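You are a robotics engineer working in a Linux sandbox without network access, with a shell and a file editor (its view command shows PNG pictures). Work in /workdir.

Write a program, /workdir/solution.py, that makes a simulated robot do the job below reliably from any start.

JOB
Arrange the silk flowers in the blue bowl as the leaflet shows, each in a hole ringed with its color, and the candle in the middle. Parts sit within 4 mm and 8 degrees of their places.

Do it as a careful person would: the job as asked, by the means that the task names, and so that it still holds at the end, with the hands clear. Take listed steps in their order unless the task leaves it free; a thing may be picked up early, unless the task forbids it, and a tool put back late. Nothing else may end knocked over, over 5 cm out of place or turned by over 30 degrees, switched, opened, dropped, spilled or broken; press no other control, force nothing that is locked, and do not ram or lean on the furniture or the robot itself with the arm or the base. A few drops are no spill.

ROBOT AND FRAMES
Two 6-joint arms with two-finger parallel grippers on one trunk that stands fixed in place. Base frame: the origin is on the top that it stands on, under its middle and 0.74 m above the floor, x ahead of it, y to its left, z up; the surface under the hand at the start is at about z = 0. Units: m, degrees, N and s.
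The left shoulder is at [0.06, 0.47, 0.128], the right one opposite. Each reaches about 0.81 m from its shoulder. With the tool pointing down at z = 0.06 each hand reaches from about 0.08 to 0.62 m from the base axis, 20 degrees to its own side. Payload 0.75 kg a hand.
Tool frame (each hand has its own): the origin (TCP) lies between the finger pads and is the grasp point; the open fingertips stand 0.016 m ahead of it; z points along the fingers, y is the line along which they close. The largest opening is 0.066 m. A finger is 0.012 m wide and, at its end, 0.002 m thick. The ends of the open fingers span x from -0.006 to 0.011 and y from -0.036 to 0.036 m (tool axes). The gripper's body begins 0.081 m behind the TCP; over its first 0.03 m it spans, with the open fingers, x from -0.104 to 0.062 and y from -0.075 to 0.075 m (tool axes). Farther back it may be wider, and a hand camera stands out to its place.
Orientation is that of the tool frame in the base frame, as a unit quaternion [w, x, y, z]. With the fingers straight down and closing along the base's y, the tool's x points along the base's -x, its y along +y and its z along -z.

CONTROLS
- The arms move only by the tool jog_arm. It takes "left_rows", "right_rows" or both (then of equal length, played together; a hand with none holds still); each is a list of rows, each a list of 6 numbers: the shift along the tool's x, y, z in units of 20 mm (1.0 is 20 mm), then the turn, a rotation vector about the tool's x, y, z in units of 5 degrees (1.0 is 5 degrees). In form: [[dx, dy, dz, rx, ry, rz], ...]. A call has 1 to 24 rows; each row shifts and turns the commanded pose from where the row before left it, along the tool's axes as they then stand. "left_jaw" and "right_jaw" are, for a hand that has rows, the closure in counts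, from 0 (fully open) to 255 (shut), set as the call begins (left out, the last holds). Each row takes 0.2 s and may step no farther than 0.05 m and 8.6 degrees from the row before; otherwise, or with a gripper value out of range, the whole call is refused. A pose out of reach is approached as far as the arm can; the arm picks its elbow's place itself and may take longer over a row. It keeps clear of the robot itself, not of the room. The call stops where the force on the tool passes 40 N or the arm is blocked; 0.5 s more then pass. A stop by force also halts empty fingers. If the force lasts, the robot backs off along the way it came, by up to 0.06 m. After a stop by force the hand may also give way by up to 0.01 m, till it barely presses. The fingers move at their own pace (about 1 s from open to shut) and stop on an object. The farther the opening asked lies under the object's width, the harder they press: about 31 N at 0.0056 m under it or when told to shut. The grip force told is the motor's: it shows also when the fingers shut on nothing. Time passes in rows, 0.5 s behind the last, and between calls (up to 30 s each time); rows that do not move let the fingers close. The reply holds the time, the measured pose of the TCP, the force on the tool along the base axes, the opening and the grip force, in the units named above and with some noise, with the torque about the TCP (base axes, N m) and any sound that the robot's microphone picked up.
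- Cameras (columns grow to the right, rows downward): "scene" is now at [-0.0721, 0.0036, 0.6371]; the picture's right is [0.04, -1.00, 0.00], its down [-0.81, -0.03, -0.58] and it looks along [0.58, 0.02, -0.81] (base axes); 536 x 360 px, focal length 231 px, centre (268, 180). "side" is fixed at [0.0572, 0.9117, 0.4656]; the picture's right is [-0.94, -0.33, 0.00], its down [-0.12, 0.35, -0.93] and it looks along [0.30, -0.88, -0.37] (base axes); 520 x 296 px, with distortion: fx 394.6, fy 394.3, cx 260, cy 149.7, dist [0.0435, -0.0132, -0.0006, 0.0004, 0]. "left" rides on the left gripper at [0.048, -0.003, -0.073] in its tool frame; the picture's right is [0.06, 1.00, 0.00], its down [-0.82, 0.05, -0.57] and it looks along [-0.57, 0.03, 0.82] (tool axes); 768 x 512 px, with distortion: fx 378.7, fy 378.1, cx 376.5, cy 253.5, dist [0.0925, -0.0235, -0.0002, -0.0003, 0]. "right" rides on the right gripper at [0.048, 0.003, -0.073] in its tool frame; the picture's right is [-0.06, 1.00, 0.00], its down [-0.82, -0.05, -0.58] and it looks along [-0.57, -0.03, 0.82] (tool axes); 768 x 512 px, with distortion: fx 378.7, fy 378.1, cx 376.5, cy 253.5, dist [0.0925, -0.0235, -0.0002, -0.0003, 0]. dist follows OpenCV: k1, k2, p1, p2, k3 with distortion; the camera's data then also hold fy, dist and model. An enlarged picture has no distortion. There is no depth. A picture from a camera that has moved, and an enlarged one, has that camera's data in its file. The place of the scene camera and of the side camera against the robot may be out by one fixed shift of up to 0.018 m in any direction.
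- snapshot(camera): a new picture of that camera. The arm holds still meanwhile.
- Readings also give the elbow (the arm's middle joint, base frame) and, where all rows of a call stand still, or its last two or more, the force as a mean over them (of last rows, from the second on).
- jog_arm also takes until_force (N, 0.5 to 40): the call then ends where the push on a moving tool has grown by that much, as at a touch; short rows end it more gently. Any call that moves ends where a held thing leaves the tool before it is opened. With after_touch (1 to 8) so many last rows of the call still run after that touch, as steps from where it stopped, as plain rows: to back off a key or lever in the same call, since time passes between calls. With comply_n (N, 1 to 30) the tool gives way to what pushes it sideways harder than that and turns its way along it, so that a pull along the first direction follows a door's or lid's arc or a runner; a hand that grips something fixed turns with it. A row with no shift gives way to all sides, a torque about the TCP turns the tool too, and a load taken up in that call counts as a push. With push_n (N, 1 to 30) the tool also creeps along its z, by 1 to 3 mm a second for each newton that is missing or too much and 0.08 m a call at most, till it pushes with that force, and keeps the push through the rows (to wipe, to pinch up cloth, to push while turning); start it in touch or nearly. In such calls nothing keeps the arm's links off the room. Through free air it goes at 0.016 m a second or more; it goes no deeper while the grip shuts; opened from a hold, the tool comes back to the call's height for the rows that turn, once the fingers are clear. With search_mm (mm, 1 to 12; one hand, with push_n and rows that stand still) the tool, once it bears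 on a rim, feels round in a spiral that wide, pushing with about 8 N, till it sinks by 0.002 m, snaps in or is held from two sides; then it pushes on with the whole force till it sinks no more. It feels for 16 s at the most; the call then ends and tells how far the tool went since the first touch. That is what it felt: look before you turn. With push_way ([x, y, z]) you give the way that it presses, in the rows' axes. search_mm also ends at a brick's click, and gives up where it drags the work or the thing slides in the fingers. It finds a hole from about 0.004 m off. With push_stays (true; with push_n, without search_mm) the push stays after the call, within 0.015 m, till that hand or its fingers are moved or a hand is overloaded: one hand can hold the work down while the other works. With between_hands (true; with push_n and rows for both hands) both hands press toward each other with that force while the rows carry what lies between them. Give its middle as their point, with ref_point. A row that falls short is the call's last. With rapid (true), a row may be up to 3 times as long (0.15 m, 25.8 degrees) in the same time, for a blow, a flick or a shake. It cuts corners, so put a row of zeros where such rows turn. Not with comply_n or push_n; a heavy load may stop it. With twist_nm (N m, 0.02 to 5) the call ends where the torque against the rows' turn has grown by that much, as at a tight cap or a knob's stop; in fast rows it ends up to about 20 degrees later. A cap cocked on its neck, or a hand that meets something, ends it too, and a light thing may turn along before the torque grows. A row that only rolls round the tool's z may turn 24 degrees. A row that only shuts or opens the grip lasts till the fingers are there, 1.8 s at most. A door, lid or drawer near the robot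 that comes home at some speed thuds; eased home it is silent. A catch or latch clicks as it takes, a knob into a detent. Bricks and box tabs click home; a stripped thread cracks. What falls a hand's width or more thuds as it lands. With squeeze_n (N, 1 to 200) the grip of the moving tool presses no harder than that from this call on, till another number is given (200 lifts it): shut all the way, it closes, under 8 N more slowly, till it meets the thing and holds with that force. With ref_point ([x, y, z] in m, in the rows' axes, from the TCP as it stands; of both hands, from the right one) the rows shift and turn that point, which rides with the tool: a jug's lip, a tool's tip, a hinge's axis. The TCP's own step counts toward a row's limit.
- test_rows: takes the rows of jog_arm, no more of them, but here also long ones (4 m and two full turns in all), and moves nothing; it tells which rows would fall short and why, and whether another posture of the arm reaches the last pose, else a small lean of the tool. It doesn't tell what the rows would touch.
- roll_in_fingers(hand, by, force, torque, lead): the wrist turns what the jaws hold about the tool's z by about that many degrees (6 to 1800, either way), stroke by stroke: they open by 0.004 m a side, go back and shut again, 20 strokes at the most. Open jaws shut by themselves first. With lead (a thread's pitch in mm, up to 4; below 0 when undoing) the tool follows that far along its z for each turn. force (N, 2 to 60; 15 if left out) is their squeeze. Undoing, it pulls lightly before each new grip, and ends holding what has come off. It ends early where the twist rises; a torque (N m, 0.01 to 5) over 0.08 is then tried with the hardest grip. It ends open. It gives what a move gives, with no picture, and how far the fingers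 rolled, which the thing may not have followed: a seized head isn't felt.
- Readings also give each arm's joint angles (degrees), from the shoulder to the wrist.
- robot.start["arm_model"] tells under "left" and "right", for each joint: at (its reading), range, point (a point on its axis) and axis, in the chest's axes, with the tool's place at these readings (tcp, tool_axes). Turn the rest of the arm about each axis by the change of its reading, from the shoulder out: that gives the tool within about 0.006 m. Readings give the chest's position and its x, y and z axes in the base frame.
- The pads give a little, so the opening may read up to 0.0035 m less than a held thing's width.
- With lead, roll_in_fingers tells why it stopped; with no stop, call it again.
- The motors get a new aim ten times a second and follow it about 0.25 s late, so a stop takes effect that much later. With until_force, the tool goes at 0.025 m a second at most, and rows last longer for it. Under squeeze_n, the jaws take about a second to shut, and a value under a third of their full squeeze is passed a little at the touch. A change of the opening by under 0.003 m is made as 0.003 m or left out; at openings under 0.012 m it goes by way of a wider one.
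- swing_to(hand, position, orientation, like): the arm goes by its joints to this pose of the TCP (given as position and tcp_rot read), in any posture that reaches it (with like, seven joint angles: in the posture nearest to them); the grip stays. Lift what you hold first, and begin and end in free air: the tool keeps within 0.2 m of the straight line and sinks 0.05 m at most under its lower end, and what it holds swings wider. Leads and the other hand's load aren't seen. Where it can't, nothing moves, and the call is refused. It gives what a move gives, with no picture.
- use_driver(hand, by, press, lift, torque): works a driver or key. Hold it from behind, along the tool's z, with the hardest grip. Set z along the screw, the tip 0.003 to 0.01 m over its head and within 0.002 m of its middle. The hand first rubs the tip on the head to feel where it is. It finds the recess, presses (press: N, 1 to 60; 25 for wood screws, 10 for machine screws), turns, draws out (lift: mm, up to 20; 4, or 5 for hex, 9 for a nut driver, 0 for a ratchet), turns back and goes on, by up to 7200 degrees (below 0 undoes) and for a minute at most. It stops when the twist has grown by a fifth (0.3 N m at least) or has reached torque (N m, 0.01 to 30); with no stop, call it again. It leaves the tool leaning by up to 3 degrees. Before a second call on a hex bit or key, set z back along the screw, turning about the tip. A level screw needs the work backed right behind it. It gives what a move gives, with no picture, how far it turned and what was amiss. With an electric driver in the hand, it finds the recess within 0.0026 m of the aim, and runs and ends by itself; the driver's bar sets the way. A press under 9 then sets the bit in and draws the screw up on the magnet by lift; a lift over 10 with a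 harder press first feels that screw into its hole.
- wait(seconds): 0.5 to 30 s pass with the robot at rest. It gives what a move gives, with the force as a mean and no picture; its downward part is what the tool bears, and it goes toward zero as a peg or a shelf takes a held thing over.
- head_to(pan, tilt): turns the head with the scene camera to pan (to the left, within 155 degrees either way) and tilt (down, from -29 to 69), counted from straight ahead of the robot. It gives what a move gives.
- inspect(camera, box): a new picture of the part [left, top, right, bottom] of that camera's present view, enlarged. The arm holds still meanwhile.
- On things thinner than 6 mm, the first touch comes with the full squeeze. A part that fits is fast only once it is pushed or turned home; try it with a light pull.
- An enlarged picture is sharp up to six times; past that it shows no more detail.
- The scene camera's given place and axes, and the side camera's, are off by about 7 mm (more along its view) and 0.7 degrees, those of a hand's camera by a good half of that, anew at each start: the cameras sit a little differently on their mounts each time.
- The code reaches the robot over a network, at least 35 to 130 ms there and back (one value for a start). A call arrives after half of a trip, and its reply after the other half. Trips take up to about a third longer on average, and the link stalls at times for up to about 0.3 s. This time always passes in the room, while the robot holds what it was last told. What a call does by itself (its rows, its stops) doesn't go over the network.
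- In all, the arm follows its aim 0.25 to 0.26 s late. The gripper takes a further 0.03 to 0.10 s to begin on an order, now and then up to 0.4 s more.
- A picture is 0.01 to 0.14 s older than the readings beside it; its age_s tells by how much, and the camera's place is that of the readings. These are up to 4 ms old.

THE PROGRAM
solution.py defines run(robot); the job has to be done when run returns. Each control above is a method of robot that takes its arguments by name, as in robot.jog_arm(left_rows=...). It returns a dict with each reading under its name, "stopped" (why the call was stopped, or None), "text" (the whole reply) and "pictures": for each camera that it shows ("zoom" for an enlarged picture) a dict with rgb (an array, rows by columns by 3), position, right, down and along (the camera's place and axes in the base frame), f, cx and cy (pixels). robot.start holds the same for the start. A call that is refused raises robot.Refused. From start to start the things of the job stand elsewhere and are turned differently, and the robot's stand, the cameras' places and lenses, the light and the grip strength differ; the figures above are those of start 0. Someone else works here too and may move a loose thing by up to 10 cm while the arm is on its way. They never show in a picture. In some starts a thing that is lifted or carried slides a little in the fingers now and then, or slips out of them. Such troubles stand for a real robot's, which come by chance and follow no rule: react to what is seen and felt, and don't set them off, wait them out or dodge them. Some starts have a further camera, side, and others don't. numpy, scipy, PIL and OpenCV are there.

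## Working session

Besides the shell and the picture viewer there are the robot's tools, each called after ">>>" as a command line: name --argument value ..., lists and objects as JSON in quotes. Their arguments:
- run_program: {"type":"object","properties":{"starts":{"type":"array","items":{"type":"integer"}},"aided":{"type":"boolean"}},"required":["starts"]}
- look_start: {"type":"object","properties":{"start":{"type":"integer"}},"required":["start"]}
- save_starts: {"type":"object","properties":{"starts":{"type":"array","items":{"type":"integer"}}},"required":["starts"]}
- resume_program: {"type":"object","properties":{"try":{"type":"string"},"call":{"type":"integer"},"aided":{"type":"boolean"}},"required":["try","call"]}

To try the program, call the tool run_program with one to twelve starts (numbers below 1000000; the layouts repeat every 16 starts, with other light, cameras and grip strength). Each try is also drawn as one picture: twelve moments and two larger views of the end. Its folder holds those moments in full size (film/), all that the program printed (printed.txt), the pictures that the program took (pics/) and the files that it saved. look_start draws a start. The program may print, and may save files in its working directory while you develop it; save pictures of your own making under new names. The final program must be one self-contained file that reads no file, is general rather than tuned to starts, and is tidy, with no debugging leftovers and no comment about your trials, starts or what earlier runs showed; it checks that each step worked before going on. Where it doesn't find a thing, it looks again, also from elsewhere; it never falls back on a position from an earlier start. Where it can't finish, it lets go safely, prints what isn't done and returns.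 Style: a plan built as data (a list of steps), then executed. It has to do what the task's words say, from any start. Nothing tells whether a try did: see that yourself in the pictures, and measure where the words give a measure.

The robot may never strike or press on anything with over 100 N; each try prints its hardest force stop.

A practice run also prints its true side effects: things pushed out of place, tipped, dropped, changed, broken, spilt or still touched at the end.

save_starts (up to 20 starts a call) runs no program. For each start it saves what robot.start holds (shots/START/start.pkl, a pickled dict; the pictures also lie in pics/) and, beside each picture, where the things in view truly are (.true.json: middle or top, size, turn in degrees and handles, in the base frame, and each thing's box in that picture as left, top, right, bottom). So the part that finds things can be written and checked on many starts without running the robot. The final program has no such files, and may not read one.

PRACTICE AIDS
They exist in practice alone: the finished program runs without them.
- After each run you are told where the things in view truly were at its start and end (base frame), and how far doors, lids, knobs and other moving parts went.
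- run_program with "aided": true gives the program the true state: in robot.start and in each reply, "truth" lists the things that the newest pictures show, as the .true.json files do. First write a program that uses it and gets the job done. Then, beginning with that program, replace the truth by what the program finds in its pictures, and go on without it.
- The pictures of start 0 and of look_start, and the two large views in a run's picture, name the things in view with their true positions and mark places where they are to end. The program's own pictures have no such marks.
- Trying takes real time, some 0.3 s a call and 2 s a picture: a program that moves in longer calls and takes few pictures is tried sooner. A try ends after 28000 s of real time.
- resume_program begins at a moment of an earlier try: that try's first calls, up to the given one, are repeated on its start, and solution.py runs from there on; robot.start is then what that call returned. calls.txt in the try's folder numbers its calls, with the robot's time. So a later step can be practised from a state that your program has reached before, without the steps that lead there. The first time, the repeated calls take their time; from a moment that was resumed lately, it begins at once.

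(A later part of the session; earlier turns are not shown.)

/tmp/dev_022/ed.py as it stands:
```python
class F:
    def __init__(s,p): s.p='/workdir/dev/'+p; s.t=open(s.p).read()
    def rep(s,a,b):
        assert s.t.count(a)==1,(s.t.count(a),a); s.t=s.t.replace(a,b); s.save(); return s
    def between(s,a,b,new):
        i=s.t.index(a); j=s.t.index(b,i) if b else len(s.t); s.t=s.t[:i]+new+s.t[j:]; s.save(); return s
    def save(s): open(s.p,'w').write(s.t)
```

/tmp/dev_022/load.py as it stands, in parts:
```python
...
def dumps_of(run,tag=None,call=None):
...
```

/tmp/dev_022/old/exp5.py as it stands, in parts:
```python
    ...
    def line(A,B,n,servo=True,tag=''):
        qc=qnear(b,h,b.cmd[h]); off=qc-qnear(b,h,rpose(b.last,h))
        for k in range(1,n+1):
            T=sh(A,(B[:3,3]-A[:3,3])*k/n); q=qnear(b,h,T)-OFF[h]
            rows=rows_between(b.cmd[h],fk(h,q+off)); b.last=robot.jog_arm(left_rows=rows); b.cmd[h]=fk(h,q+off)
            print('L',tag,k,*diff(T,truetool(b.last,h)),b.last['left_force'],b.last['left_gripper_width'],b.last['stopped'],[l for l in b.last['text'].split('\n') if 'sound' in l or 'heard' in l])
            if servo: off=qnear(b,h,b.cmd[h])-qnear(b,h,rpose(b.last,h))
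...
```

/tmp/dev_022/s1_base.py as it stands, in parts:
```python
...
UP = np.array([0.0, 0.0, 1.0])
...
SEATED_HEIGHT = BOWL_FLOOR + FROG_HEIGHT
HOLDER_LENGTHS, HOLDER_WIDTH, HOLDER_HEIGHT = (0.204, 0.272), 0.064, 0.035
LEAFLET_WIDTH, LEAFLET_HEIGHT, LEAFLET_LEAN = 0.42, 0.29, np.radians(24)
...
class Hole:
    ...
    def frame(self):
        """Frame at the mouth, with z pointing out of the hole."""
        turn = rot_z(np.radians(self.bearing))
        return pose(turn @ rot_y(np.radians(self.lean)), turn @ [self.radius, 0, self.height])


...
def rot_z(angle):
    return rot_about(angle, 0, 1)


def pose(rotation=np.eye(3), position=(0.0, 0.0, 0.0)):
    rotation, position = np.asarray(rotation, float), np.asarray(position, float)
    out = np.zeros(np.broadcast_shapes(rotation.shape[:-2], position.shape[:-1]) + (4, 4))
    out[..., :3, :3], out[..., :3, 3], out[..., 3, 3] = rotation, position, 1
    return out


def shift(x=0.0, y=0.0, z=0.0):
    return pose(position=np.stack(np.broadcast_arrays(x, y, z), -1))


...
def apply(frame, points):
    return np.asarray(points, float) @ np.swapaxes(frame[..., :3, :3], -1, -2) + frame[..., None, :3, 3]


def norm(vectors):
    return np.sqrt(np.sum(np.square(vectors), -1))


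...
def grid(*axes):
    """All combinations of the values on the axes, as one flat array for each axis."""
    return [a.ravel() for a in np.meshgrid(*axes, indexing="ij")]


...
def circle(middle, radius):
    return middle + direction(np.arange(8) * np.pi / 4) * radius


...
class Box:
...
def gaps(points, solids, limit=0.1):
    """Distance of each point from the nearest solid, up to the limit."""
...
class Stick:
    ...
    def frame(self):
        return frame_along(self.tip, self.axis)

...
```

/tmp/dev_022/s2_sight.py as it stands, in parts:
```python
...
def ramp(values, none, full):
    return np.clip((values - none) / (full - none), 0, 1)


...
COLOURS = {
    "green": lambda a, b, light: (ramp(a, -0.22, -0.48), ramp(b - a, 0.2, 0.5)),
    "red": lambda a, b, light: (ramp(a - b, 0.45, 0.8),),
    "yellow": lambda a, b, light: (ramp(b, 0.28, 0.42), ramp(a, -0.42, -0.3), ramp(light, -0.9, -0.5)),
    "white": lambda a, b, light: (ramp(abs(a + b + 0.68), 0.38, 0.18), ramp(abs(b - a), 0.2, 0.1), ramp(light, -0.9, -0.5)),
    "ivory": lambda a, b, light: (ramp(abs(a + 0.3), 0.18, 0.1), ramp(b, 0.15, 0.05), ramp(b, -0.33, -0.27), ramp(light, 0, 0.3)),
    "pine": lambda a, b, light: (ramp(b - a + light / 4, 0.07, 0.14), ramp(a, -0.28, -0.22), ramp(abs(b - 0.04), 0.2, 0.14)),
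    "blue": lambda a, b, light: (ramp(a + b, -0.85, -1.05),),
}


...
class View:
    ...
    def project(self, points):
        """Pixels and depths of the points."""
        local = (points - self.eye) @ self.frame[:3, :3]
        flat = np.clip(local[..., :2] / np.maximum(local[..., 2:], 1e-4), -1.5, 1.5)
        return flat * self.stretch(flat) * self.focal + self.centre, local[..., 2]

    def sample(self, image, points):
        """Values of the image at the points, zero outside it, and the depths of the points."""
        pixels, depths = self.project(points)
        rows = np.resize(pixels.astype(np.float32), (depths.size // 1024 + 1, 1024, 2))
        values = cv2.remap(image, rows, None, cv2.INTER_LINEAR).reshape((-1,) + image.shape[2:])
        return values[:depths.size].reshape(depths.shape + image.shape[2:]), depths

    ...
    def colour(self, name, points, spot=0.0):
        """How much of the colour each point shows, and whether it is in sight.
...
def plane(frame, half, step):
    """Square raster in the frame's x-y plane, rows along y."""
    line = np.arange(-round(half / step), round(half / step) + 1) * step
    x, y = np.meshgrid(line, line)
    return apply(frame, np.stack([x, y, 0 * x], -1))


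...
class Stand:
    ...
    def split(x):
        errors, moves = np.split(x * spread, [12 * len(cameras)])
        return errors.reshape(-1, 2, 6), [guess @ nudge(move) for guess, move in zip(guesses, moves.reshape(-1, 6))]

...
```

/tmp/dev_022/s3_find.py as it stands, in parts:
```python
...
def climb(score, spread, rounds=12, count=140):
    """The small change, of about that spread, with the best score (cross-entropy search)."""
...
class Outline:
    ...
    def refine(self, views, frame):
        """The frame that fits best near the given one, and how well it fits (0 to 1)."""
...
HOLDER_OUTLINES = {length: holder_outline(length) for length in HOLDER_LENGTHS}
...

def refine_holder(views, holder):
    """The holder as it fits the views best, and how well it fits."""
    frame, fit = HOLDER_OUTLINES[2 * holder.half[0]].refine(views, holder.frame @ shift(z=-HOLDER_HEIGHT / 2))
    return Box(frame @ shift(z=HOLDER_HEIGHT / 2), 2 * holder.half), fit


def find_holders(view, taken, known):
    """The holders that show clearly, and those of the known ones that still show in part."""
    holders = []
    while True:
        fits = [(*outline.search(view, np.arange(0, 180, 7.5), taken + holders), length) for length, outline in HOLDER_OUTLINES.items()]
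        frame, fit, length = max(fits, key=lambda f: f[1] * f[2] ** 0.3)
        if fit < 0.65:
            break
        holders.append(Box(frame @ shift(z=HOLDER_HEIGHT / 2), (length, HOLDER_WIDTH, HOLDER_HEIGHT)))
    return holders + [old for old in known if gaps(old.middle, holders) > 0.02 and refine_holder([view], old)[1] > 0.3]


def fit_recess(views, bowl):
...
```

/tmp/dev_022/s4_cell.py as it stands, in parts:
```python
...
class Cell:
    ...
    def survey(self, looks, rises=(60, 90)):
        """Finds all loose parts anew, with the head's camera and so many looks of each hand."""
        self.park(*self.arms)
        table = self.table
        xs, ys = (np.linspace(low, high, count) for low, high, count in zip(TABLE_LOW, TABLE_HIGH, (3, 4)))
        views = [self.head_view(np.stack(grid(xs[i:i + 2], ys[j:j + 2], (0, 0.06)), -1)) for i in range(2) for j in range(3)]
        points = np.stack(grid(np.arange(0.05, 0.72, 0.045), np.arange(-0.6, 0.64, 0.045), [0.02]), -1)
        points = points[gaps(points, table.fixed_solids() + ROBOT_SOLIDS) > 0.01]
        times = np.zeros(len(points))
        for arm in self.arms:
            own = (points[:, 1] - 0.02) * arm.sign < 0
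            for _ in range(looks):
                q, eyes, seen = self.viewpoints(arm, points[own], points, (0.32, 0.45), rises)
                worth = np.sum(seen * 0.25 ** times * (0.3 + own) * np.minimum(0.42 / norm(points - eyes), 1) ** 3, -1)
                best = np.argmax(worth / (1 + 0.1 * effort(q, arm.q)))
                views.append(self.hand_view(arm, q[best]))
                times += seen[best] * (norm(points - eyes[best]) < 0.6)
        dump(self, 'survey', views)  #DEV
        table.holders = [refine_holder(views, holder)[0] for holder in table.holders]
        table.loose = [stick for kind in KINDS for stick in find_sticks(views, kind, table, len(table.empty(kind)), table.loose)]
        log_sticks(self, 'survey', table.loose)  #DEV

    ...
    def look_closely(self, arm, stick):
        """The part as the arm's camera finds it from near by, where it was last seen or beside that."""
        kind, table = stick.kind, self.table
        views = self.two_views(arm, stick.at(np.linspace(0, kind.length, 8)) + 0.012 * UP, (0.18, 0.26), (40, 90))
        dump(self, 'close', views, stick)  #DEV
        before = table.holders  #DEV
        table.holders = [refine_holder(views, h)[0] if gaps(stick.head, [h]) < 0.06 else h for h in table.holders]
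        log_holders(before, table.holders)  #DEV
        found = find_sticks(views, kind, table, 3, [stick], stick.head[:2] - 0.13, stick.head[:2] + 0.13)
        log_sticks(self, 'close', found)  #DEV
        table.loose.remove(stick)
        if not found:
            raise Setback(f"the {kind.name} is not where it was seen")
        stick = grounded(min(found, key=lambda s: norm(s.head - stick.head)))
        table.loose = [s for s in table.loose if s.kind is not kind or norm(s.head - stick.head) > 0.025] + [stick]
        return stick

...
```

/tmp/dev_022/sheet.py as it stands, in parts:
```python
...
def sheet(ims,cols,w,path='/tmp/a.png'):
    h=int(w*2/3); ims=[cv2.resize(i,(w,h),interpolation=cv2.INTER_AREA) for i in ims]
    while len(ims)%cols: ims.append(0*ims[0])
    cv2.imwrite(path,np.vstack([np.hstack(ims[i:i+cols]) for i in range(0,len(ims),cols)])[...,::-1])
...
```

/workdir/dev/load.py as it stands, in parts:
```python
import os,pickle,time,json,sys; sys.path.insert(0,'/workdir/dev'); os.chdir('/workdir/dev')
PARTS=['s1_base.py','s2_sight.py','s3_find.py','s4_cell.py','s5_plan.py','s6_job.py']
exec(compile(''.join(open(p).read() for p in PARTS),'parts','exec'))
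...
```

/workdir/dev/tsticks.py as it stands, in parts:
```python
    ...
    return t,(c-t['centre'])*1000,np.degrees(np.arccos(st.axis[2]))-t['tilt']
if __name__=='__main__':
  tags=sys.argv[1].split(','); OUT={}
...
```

View /tmp/a.png

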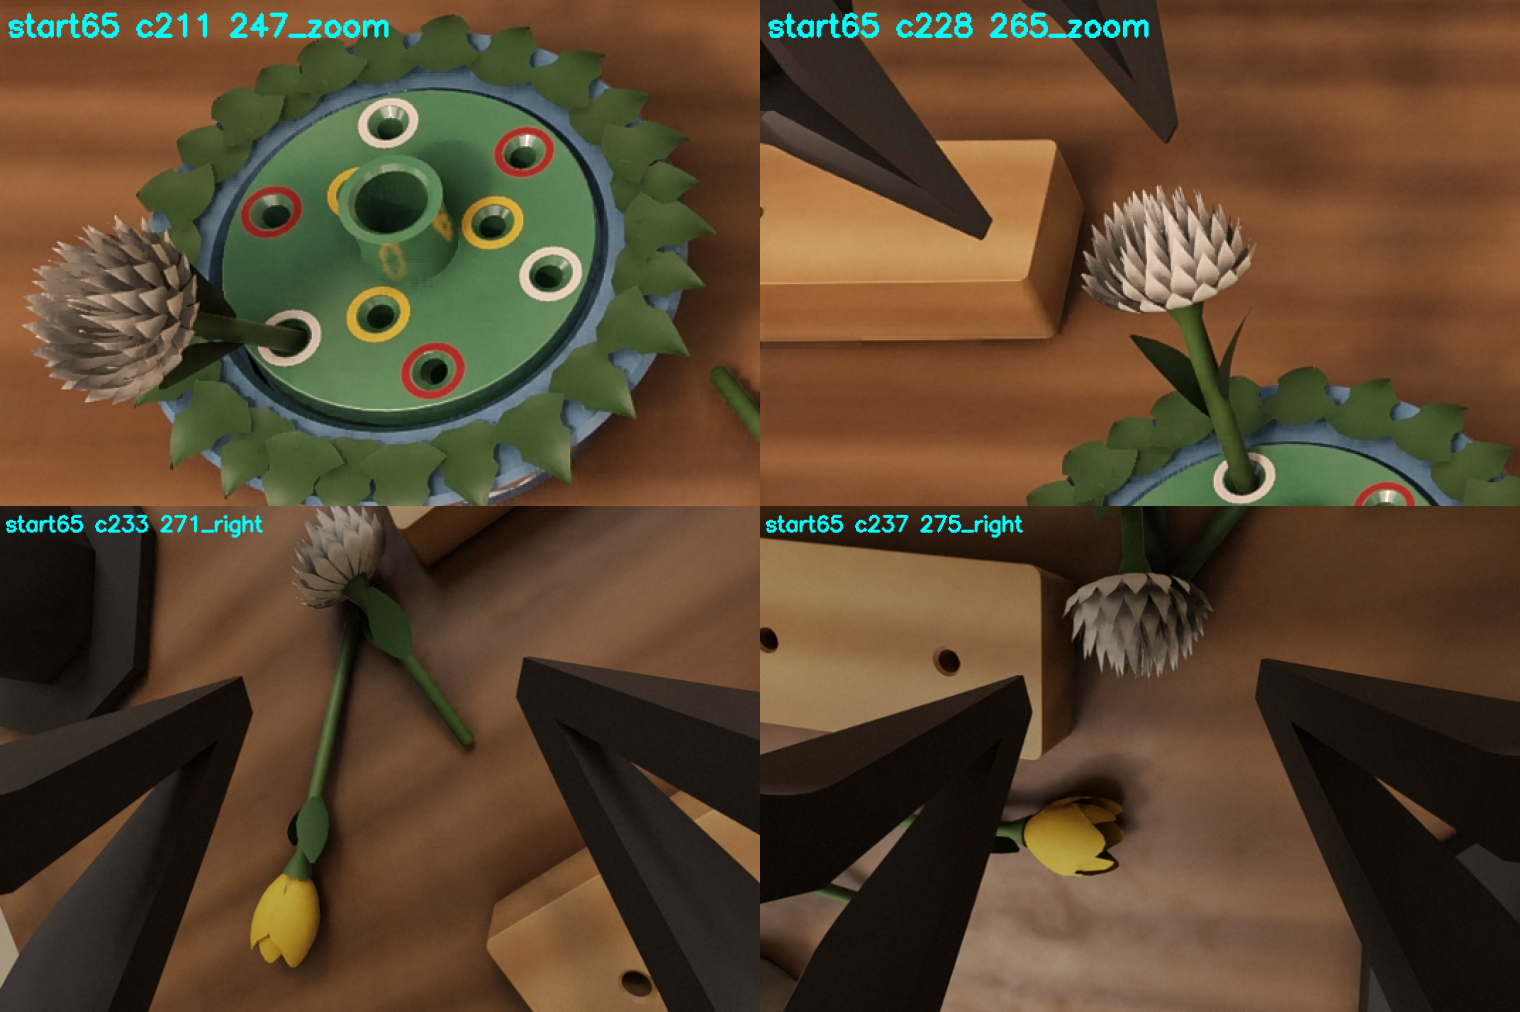

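```bash
cd /workdir/dev; grep -h " holder " ../runs/022_start*/dev.txt | grep -v leaflet | sed 's/  */ /g' | cut -c1-120 | head -70; grep -h "errand\|SETBACK" ../runs/022_start65/dev.txt | sed 's/  */ /g' | cut -c1-140 | head -30
```

```text
[191|220|335s] holder [ 0.323 -0.128] moved [1.8 1.6] 0.4 ERR [13. 2.]
[394|441|702s] holder [ 0.433 -0.128] moved [-0.4 1.4] -0.1 ERR [12.6 2. ]
[446|501|803s] holder [ 0.326 -0.129] moved [ 1. -2.6] 2.3 ERR [16.2 1.4]
[452|507|817s] holder [ 0.325 -0.133] moved [-4. 1.8] 1.2 ERR [14.5 -2.6]
[567|641|1023s] holder [ 0.434 -0.112] moved [16.2 -0.8] -1.4 ERR [13.7 18.4]
[661|751|1199s] holder [ 0.427 -0.129] moved [-0. 3.] -0.4 ERR [10.2 0.9]
[156|182|299s] holder [0.424 0.369] moved [ 0.2 -0.3] 0.1 ERR [ 5.9 -5. ]
[194|223|364s] holder [0.426 0.371] moved [ 2.5 -1.7] -0.4 ERR [ 7.7 -2.6]
[233|266|432s] holder [ 0.221 -0.103] moved [11.1 10.5] -3.2 ERR [-10.8 13.6]
[283|324|518s] holder [ 0.23 -0.109] moved [5.1 2.8] -0.8 ERR [-3.1 5.7]
[333|382|615s] holder [ 0.238 -0.106] moved [ 9.1 -0.4] -1.1 ERR [4.9 9.4]
[382|439|716s] holder [ 0.24 -0.101] moved [11.9 -3.2] 2.4 ERR [ 4.9 10.8]
[430|495|800s] holder [ 0.237 -0.113] moved [-2.2 -3.4] -0.1 ERR [ 2.4 -2.2]
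[623|703|1149s] holder [ 0.237 -0.113] moved [0.6 0. ] -0.1 ERR [ 2.5 -1.6]
[272|307|504s] holder [ 0.261 -0.165] moved [11.6 0.8] 0.5 ERR [ 0.7 14.8]
[351|392|652s] holder [ 0.256 -0.177] moved [-11.7 4.7] 4.2 ERR [-3.8 3. ]
[459|506|856s] holder [ 0.371 -0.182] moved [-5.1 -0.7] 0.5 ERR [ 1. -2.5]
[190|219|347s] holder [0.423 0.396] moved [-0.3 5.3] 0.6 ERR [-5.8 -3.6]
[459|517|818s] holder [ 0.364 -0.259] moved [-0.6 -4.9] -1.9 ERR [ 1.1 -0.8]
[498|564|890s] holder [ 0.359 -0.261] moved [-1.6 1.6] 1.4 ERR [-3.9 -2.8]
[559|636|1001s] holder [ 0.36 -0.262] moved [-3.2 0.9] 1.7 ERR [-3. -4.1]
[609|694|1094s] holder [ 0.362 -0.26 ] moved [-3.3 -2.6] 0.3 ERR [-0.7 -1.8]
[660|753|1183s] holder [ 0.361 -0.253] moved [ 3.5 -1.5] -0.1 ERR [-2.1 4.6]
[193|222|351s] holder [ 0.318 -0.219] moved [-2.3 -4.7] -1.0 ERR [15.7 0.7]
[322|371|589s] holder [0.492 0.371] moved [-4.7 1.2] -1.7 ERR [12. 0.2]
[153|179|293s] holder [0.437 0.384] moved [ 6. -3.] -0.0 ERR [-0. 6.9]
[231|268|441s] holder [ 0.325 -0.258] moved [-0.7 -2.9] 3.3 ERR [ 0.8 -0.1]
[351|398|653s] holder [ 0.321 -0.258] moved [-0.5 4.1] -2.4 ERR [-3.3 -0.5]
[466|522|858s] holder [ 0.427 -0.266] moved [1.5 1.3] 1.8 ERR [-4.6 -0.5]
[509|568|941s] holder [ 0.315 -0.258] moved [0.1 6. ] 1.4 ERR [-9.3 0.1]
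[191|220|344s] holder [ 0.266 -0.199] moved [ 4.5 -1.3] -0.7 ERR [-0.8 3.1]
[234|266|419s] holder [0.343 0.455] moved [2. 1.9] 1.9 ERR [ 4.5 -0.9]
[315|353|560s] holder [ 0.268 -0.203] moved [-3.9 -2.2] 0.7 ERR [ 1.5 -0.8]
[354|395|626s] holder [ 0.27 -0.207] moved [-3.8 -1.1] -0.7 ERR [ 2.6 -4.6]
[469|519|820s] holder [ 0.266 -0.21 ] moved [-3.7 3.2] -0.3 ERR [-0.6 -8.3]
[193|223|337s] holder [ 0.372 -0.331] moved [-1.9 -1.1] 0.3 ERR [ 1.6 -1.4]
[232|265|407s] holder [0.378 0.255] moved [ 8. -1.2] 0.1 ERR [-1.5 3.9]
[228|260|403s] holder [ 0.396 -0.225] moved [-11.8 3.5] 4.5 ERR [ -4.5 -14.2]
[425|473|750s] holder [ 0.395 -0.216] moved [ 8.9 -1. ] -2.4 ERR [-4.8 -5.3]
[462|513|815s] holder [ 0.289 -0.22 ] moved [-0.2 -2.7] 1.1 ERR [-0.9 -1.5]
[462|513|815s] holder [ 0.389 -0.211] moved [5.4 5.6] 0.7 ERR [-10.8 -0.4]
[147|173|269s] holder [0.304 0.387] moved [ 2.2 -2.6] 0.6 ERR [4.7 2.7]
[186|215|336s] holder [ 0.26 -0.188] moved [-4.1 0.3] -0.2 ERR [-0.4 -7.5]
[262|302|467s] holder [0.301 0.386] moved [3.7 2.5] -0.9 ERR [2.3 2.5]
[488|543|876s] holder [ 0.256 -0.174] moved [10.6 4.4] -0.3 ERR [-4.4 6.3]
[236|268|417s] holder [0.329 0.439] moved [-0.5 1.4] -2.7 ERR [1.6 3.2]
[432|479|770s] holder [ 0.324 -0.113] moved [13.2 0.5] 0.4 ERR [ 3.9 17.1]
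[156|182|299s] errand left lean 45 at 0.102 hole 120 [0.465 0.2371 0.0246]
[194|223|364s] errand left lean 45 at 0.102 hole 0 [0.3565 0.4594 0.0258]
[233|266|432s] errand right lean 60 at 0.102 hole 240 [ 0.2169 -0.2843 0.0237]
[242|275|449s] SETBACK Setback('something keeps the fingers from the white chrysanthemum') 
[283|324|518s] errand right lean 60 at 0.102 hole 240 [ 0.2162 -0.2823 0.024 ]
[292|333|537s] SETBACK Setback('something keeps the fingers from the white chrysanthemum') 
[333|382|615s] errand right lean 45 at 0.102 hole 240 [ 0.2174 -0.2817 0.0228]
[341|390|631s] SETBACK Setback('the right arm was stopped on its way (stopped in row 5 (right hand): the force on the tool passed its limit 
[382|439|716s] errand right lean -60 at 0.102 hole 240 [ 0.2179 -0.2781 0.0238]
[391|448|732s] SETBACK Setback('something keeps the fingers from the white chrysanthemum') 
[430|495|800s] errand right lean -75 at 0.102 hole 240 [ 0.2175 -0.2788 0.0237]
[468|536|868s] errand right lean 45 at 0.103 hole 300 [ 0.5135 -0.2373 0.0224]
[506|577|934s] errand left lean -45 at 0.103 hole 60 [ 0.4466 -0.0104 0.0212]
[545|619|1007s] errand left lean -60 at 0.103 hole 180 [ 0.1342 -0.0427 0.0223]
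[585|662|1080s] errand right lean 60 at 0.158 hole 150 [ 0.3348 -0.4101 0.0172]
[623|703|1149s] errand right lean -75 at 0.158 hole 270 [ 0.1328 -0.248 0.0168]
[663|746|1230s] errand left lean -75 at 0.158 hole 30 [ 0.1017 -0.0184 0.0163]
[704|790|1313s] errand left lean 45 at 0.165 hole 0 [0.4232 0.4388 0.1742]
```

```bash
cd /workdir/dev; cat > tholder.py <<'EOF'
from load import *
import re,glob
def draw(im,v,h,col):
    c=apply(h.frame,np.array([(-1,-1,1),(1,-1,1),(1,1,1),(-1,1,1),(-1,-1,1)])*h.half)
    pts=np.vstack([np.linspace(a,b,30) for a,b in zip(c,c[1:])]); px,d=v.project(pts)
    for p in px[d>0.02]: cv2.circle(im,tuple(int(x) for x in p),2,col,-1)
def true_holders(d):
    return [Box(pose(rot_z(np.radians(t['yaw'])),t['centre']),t['size']) for t in d['truth'] if 'holder' in t['name']]
if __name__=='__main__':
    ims=[]
    for a in sys.argv[1:]:
        r,c=a.split(':'); d=next(dumps_of('022_start'+r,'close',int(c)))
        for v in d['views']:
            im=v.rgb.copy()
            for h in d['table'].holders:
                draw(im,v,h,(0,255,255))
                if gaps(d['extra'].head,[h])<0.06: draw(im,v,refine_holder(d['views'],h)[0],(255,0,255))
            ims.append(im)
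            ims.append(np.repeat((np.min(COLOURS['pine'](*v.tones),0)*255).astype(np.uint8)[...,None],3,-1))
    sheet(ims,4,450)
EOF
python tholder.py 65:233 65:382 67:272 64:567
```

```text
(no output)
```

View /tmp/a.png

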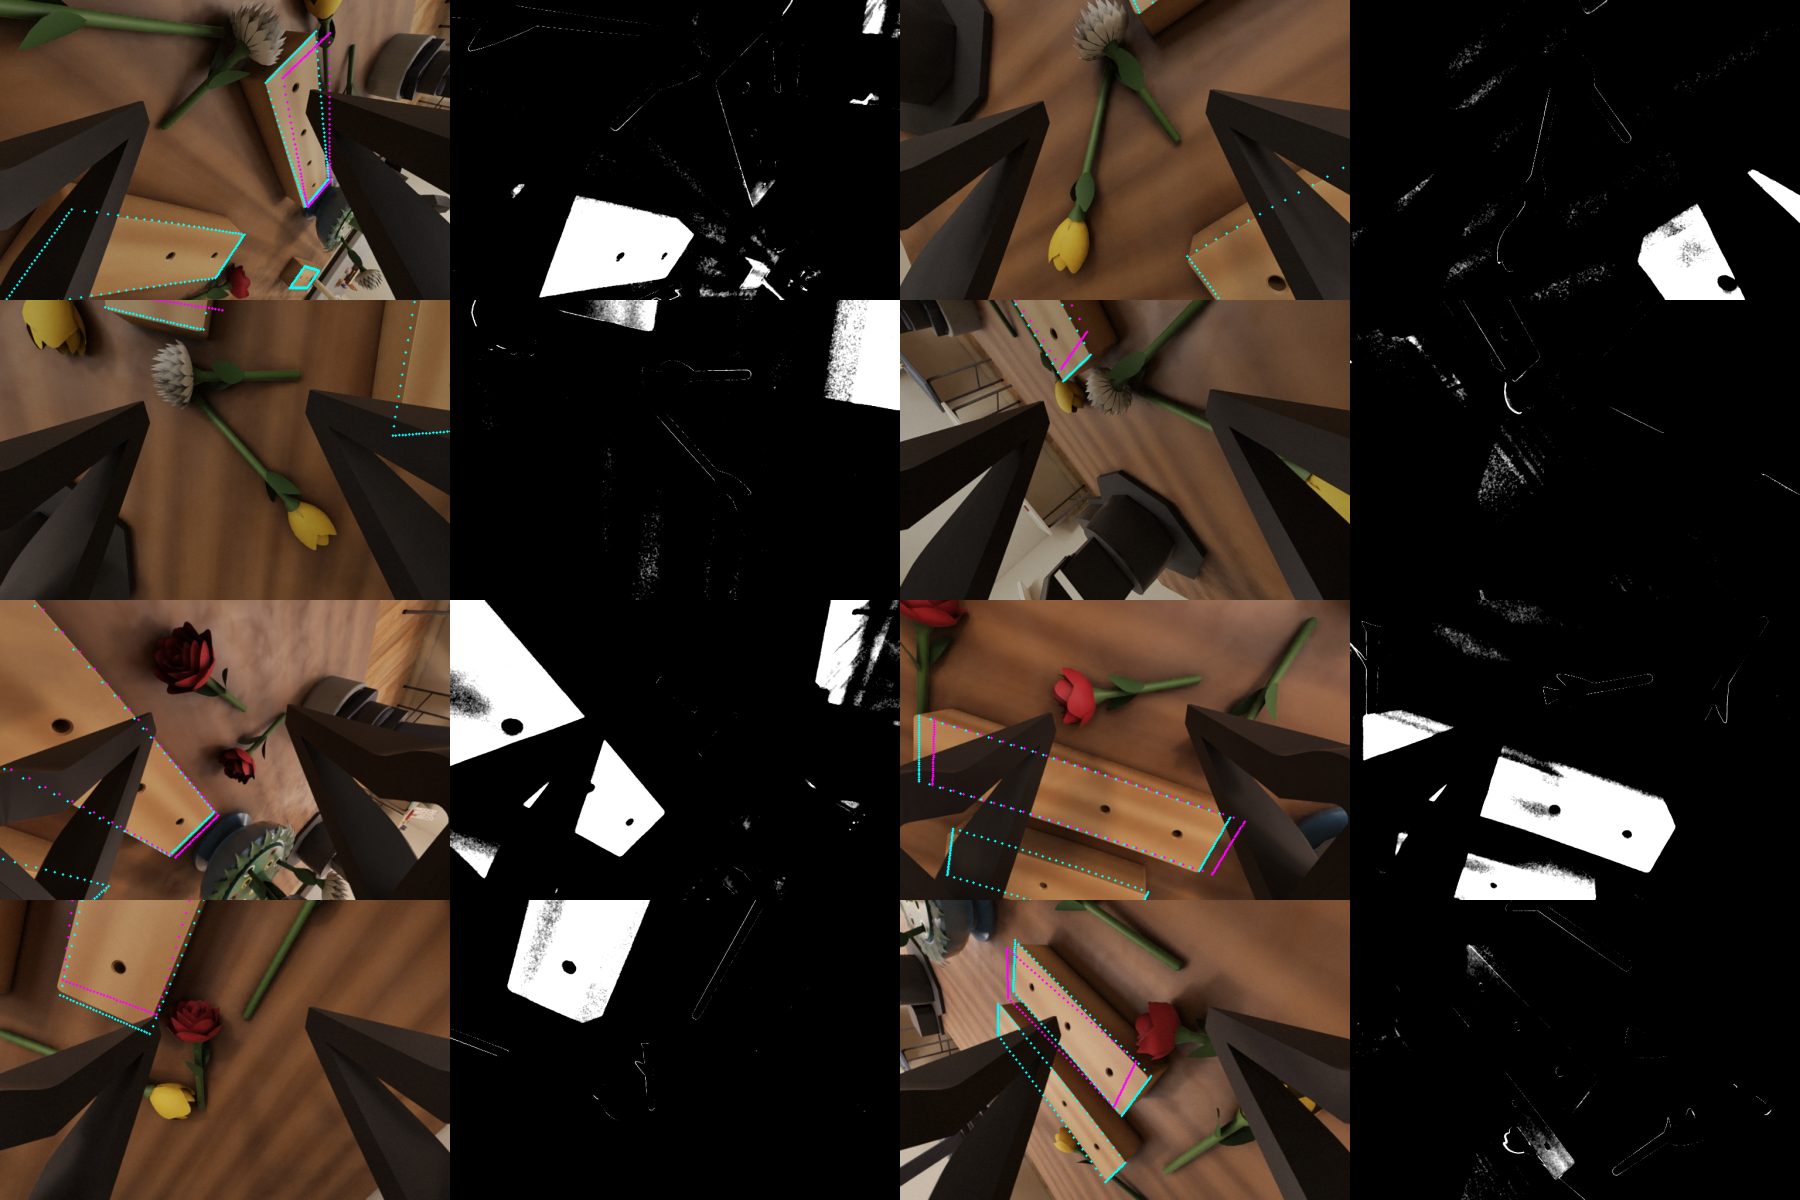

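```bash
cd /workdir/dev; cat > tholder2.py <<'EOF'
from tholder import *
# rectify holder tops using survey poses to measure the hole positions
ims=[]
for r in ('65','67','75','70'):
    d=next(dumps_of('022_start'+r,'survey')) 
    ds=[d for d in dumps_of('022_start'+r,'survey') if len(d['views'])>6]
    d=ds[0]
    for h in d['table'].holders:
        pts=plane(h.frame@shift(z=HOLDER_HEIGHT/2),0.15,0.0005)[200:401]
        best=max(d['views'],key=lambda v:v.colour('pine',pts[::10,::10])[1].mean()*v.focal[0]/norm(v.eye-h.middle)*(v.camera.name!='scene'))
        im=best.sample(best.rgb,pts)[0].copy()
        for x in range(-150,151,34): pass
        for x in np.arange(-136,137,34): cv2.line(im,(300+2*x,90),(300+2*x,110),(0,255,255),1)
        cv2.putText(im,f"{r} {2*h.half[0]:.3f}",(5,20),0,0.6,(0,255,255),2)
        ims.append(im)
sheet(ims,3,600)
EOF
python tholder2.py
```

```text
(no output)
```

View /tmp/a.png

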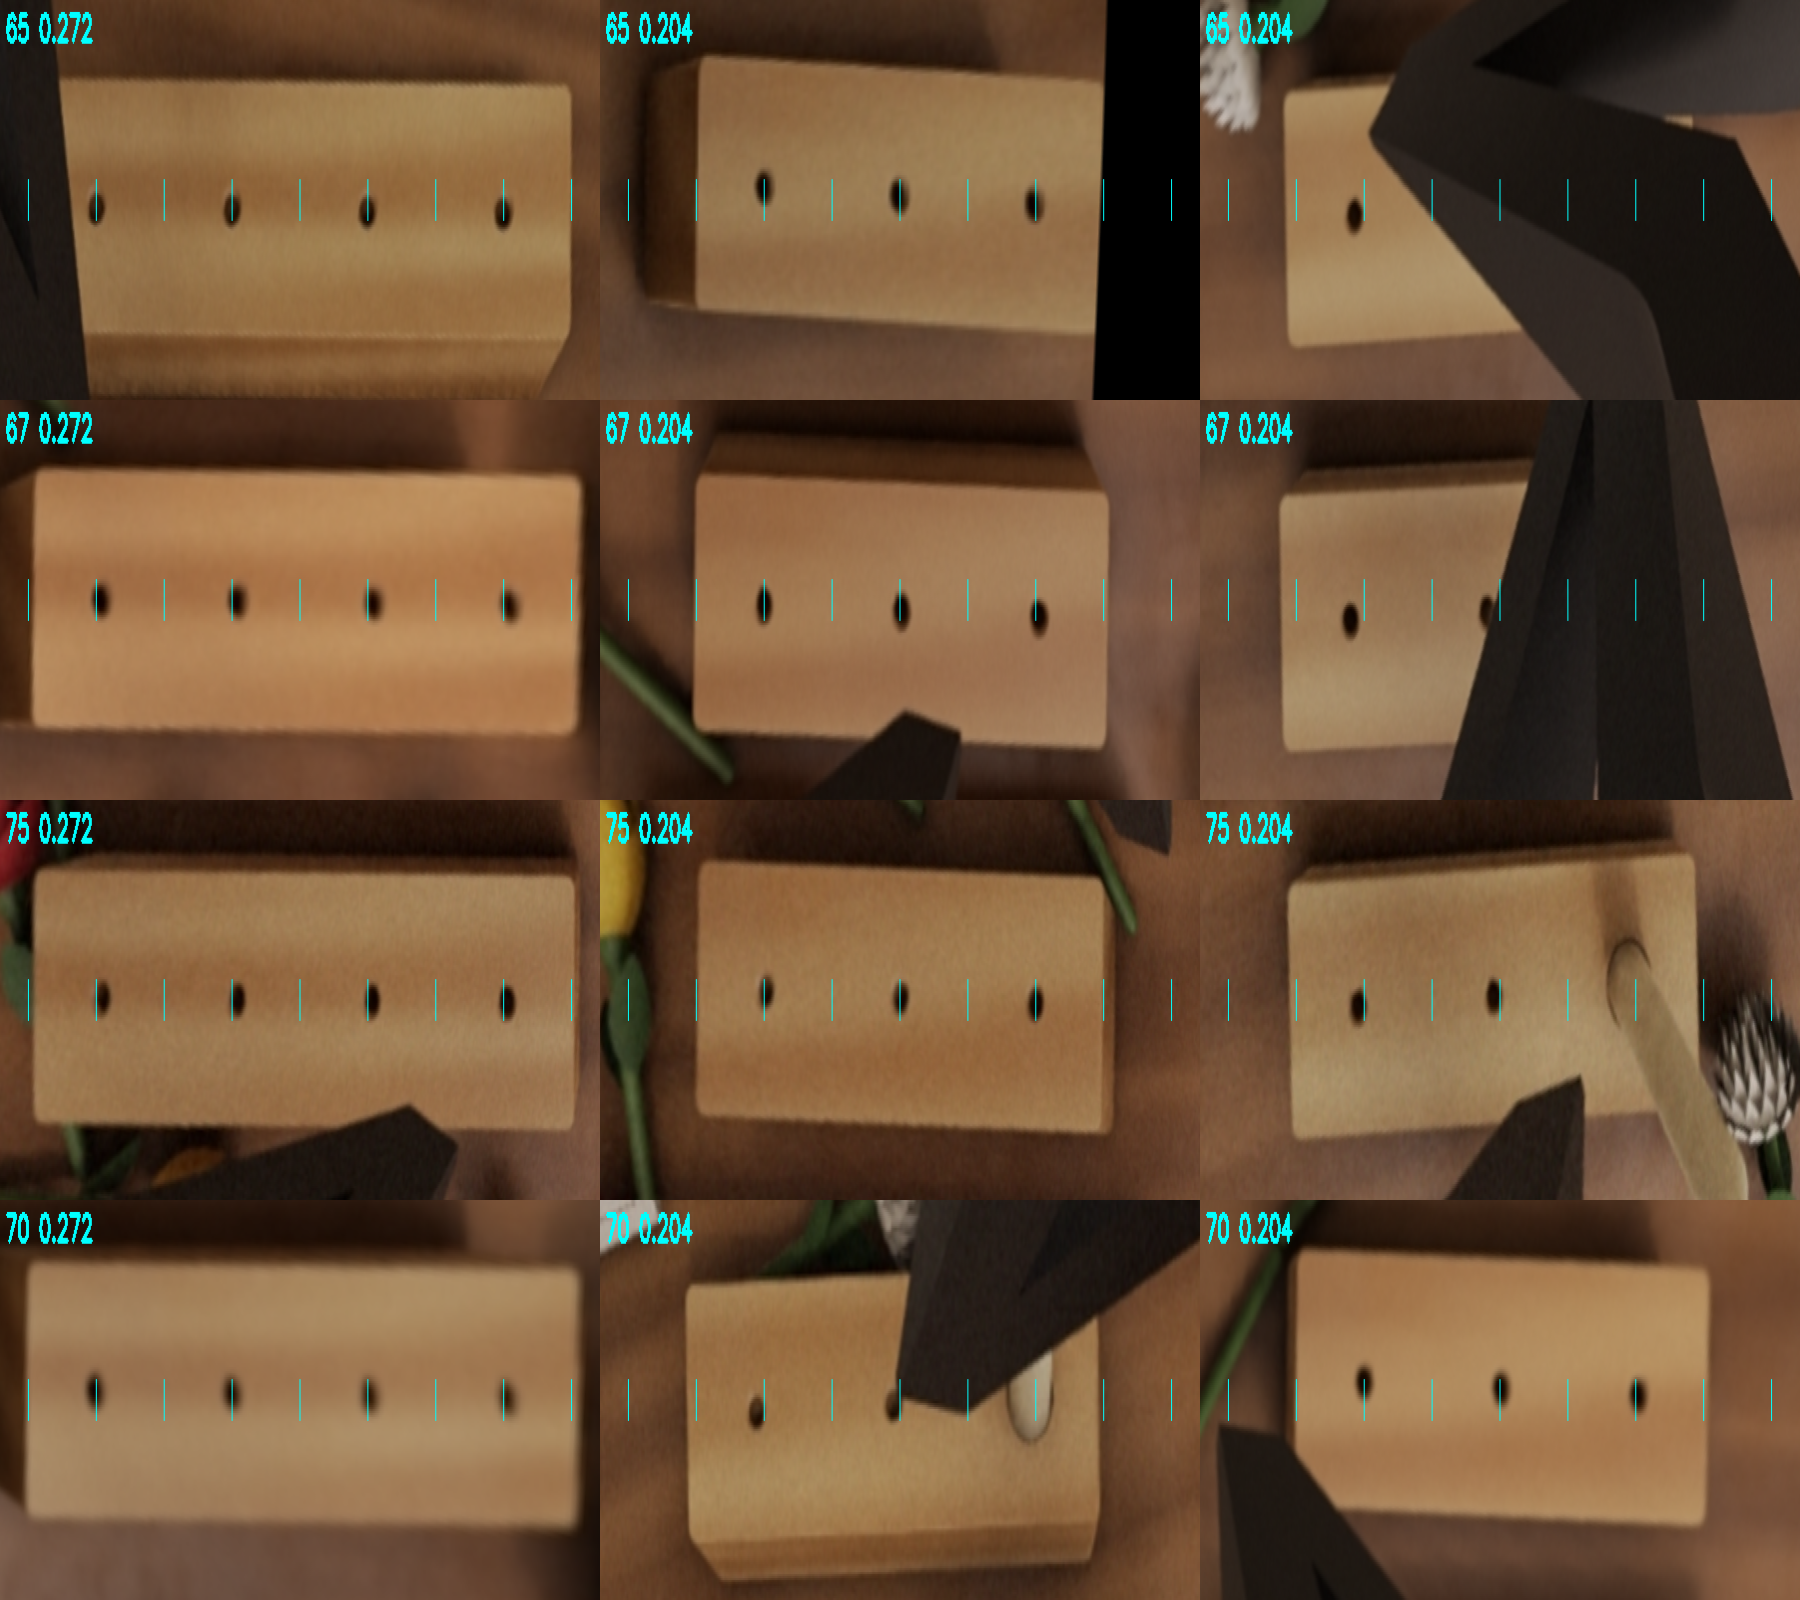

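```bash
cd /workdir/dev; python - <<'EOF'
from ed import F
F('s2_sight.py').rep('''    "blue": lambda a, b, light: (ramp(a + b, -0.85, -1.05),),
''','''    "blue": lambda a, b, light: (ramp(a + b, -0.85, -1.05),),
    "light": lambda a, b, light: (light,),
''')
F('s1_base.py').rep('HOLDER_LENGTHS, HOLDER_WIDTH, HOLDER_HEIGHT = (0.204, 0.272), 0.064, 0.035','HOLDER_LENGTHS, HOLDER_WIDTH, HOLDER_HEIGHT, HOLDER_PITCH = (0.204, 0.272), 0.064, 0.035, 0.068')
f=F('s3_find.py')
f.between('def refine_holder','def find_holders','''def light_steps(views, light, dark):
    """Evidence that the first points are lighter than the second, summed over the views."""
    total = 0
    for view in views:
        values, seen = view.colour("light", np.stack([light, dark]))
        total = total + seen.all(0) * np.clip((values[0] - values[1]) / 0.3, -0.5, 1)
    return total


def holder_holes(holder):
    """Where the holes are, in the holder's frame."""
    xs = np.arange(HOLDER_PITCH / 2 - holder.half[0], holder.half[0], HOLDER_PITCH)
    return np.outer(xs, (1, 0, 0)) + UP * HOLDER_HEIGHT / 2


def refine_holder(views, holder):
    """The holder as its light top and the dark holes in it fit the views best."""
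    outline, holes = HOLDER_OUTLINES[2 * holder.half[0]], holder_holes(holder)
    inward = np.tile(-circle(0, 1), (len(holes), 1))
    edge = np.vstack([outline.edge - UP * HOLDER_HEIGHT / 2, np.repeat(holes, 8, 0) - 0.004 * inward])
    outward, spread = np.vstack([outline.outward, inward]), np.array([0.005, 0.005, 0.002, 0.03])

    def frames(x):
        return holder.frame @ pose(rot_z(x[..., 3]), x[..., :3])

    def score(x):
        steps = [light_steps(views, *[apply(frames(x), edge + outward * m) for m in (-margin, margin)]) for margin in (0.0015, 0.004)]
        return np.sum(steps, (0, -1)) - 0.5 * norm(x / spread) ** 2

    rough = np.stack(grid(*[np.linspace(-0.012, 0.012, 9)] * 2, [0], np.linspace(-0.06, 0.06, 5)), -1)
    best = rough[score(rough).argmax()]
    return Box(frames(best + climb(lambda x: score(best + x), spread / 2, 8)), 2 * holder.half)


''')
f.rep('''    return holders + [old for old in known if gaps(old.middle, holders) > 0.02 and refine_holder([view], old)[1] > 0.3]
''','''    return holders + [old for old in known if gaps(old.middle, holders) > 0.02
                      and HOLDER_OUTLINES[2 * old.half[0]].refine([view], old.frame @ shift(z=-old.middle[2]))[1] > 0.3]
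''')
F('s4_cell.py').rep('[refine_holder(views, holder)[0] for','[refine_holder(views, holder) for').rep('refine_holder(views, h)[0] if','refine_holder(views, h) if')
F('tholder.py').rep("refine_holder(d['views'],h)[0]","refine_holder(d['views'],h)").rep("            ims.append(np.repeat((np.min(COLOURS['pine'](*v.tones),0)*255).astype(np.uint8)[...,None],3,-1))\n","")
EOF
time python tholder.py 65:233 65:382 67:272 64:567 65:333 77:228 79:432 78:488
```

```text
real	0m3.083s
user	0m3.152s
sys	0m0.092s
```

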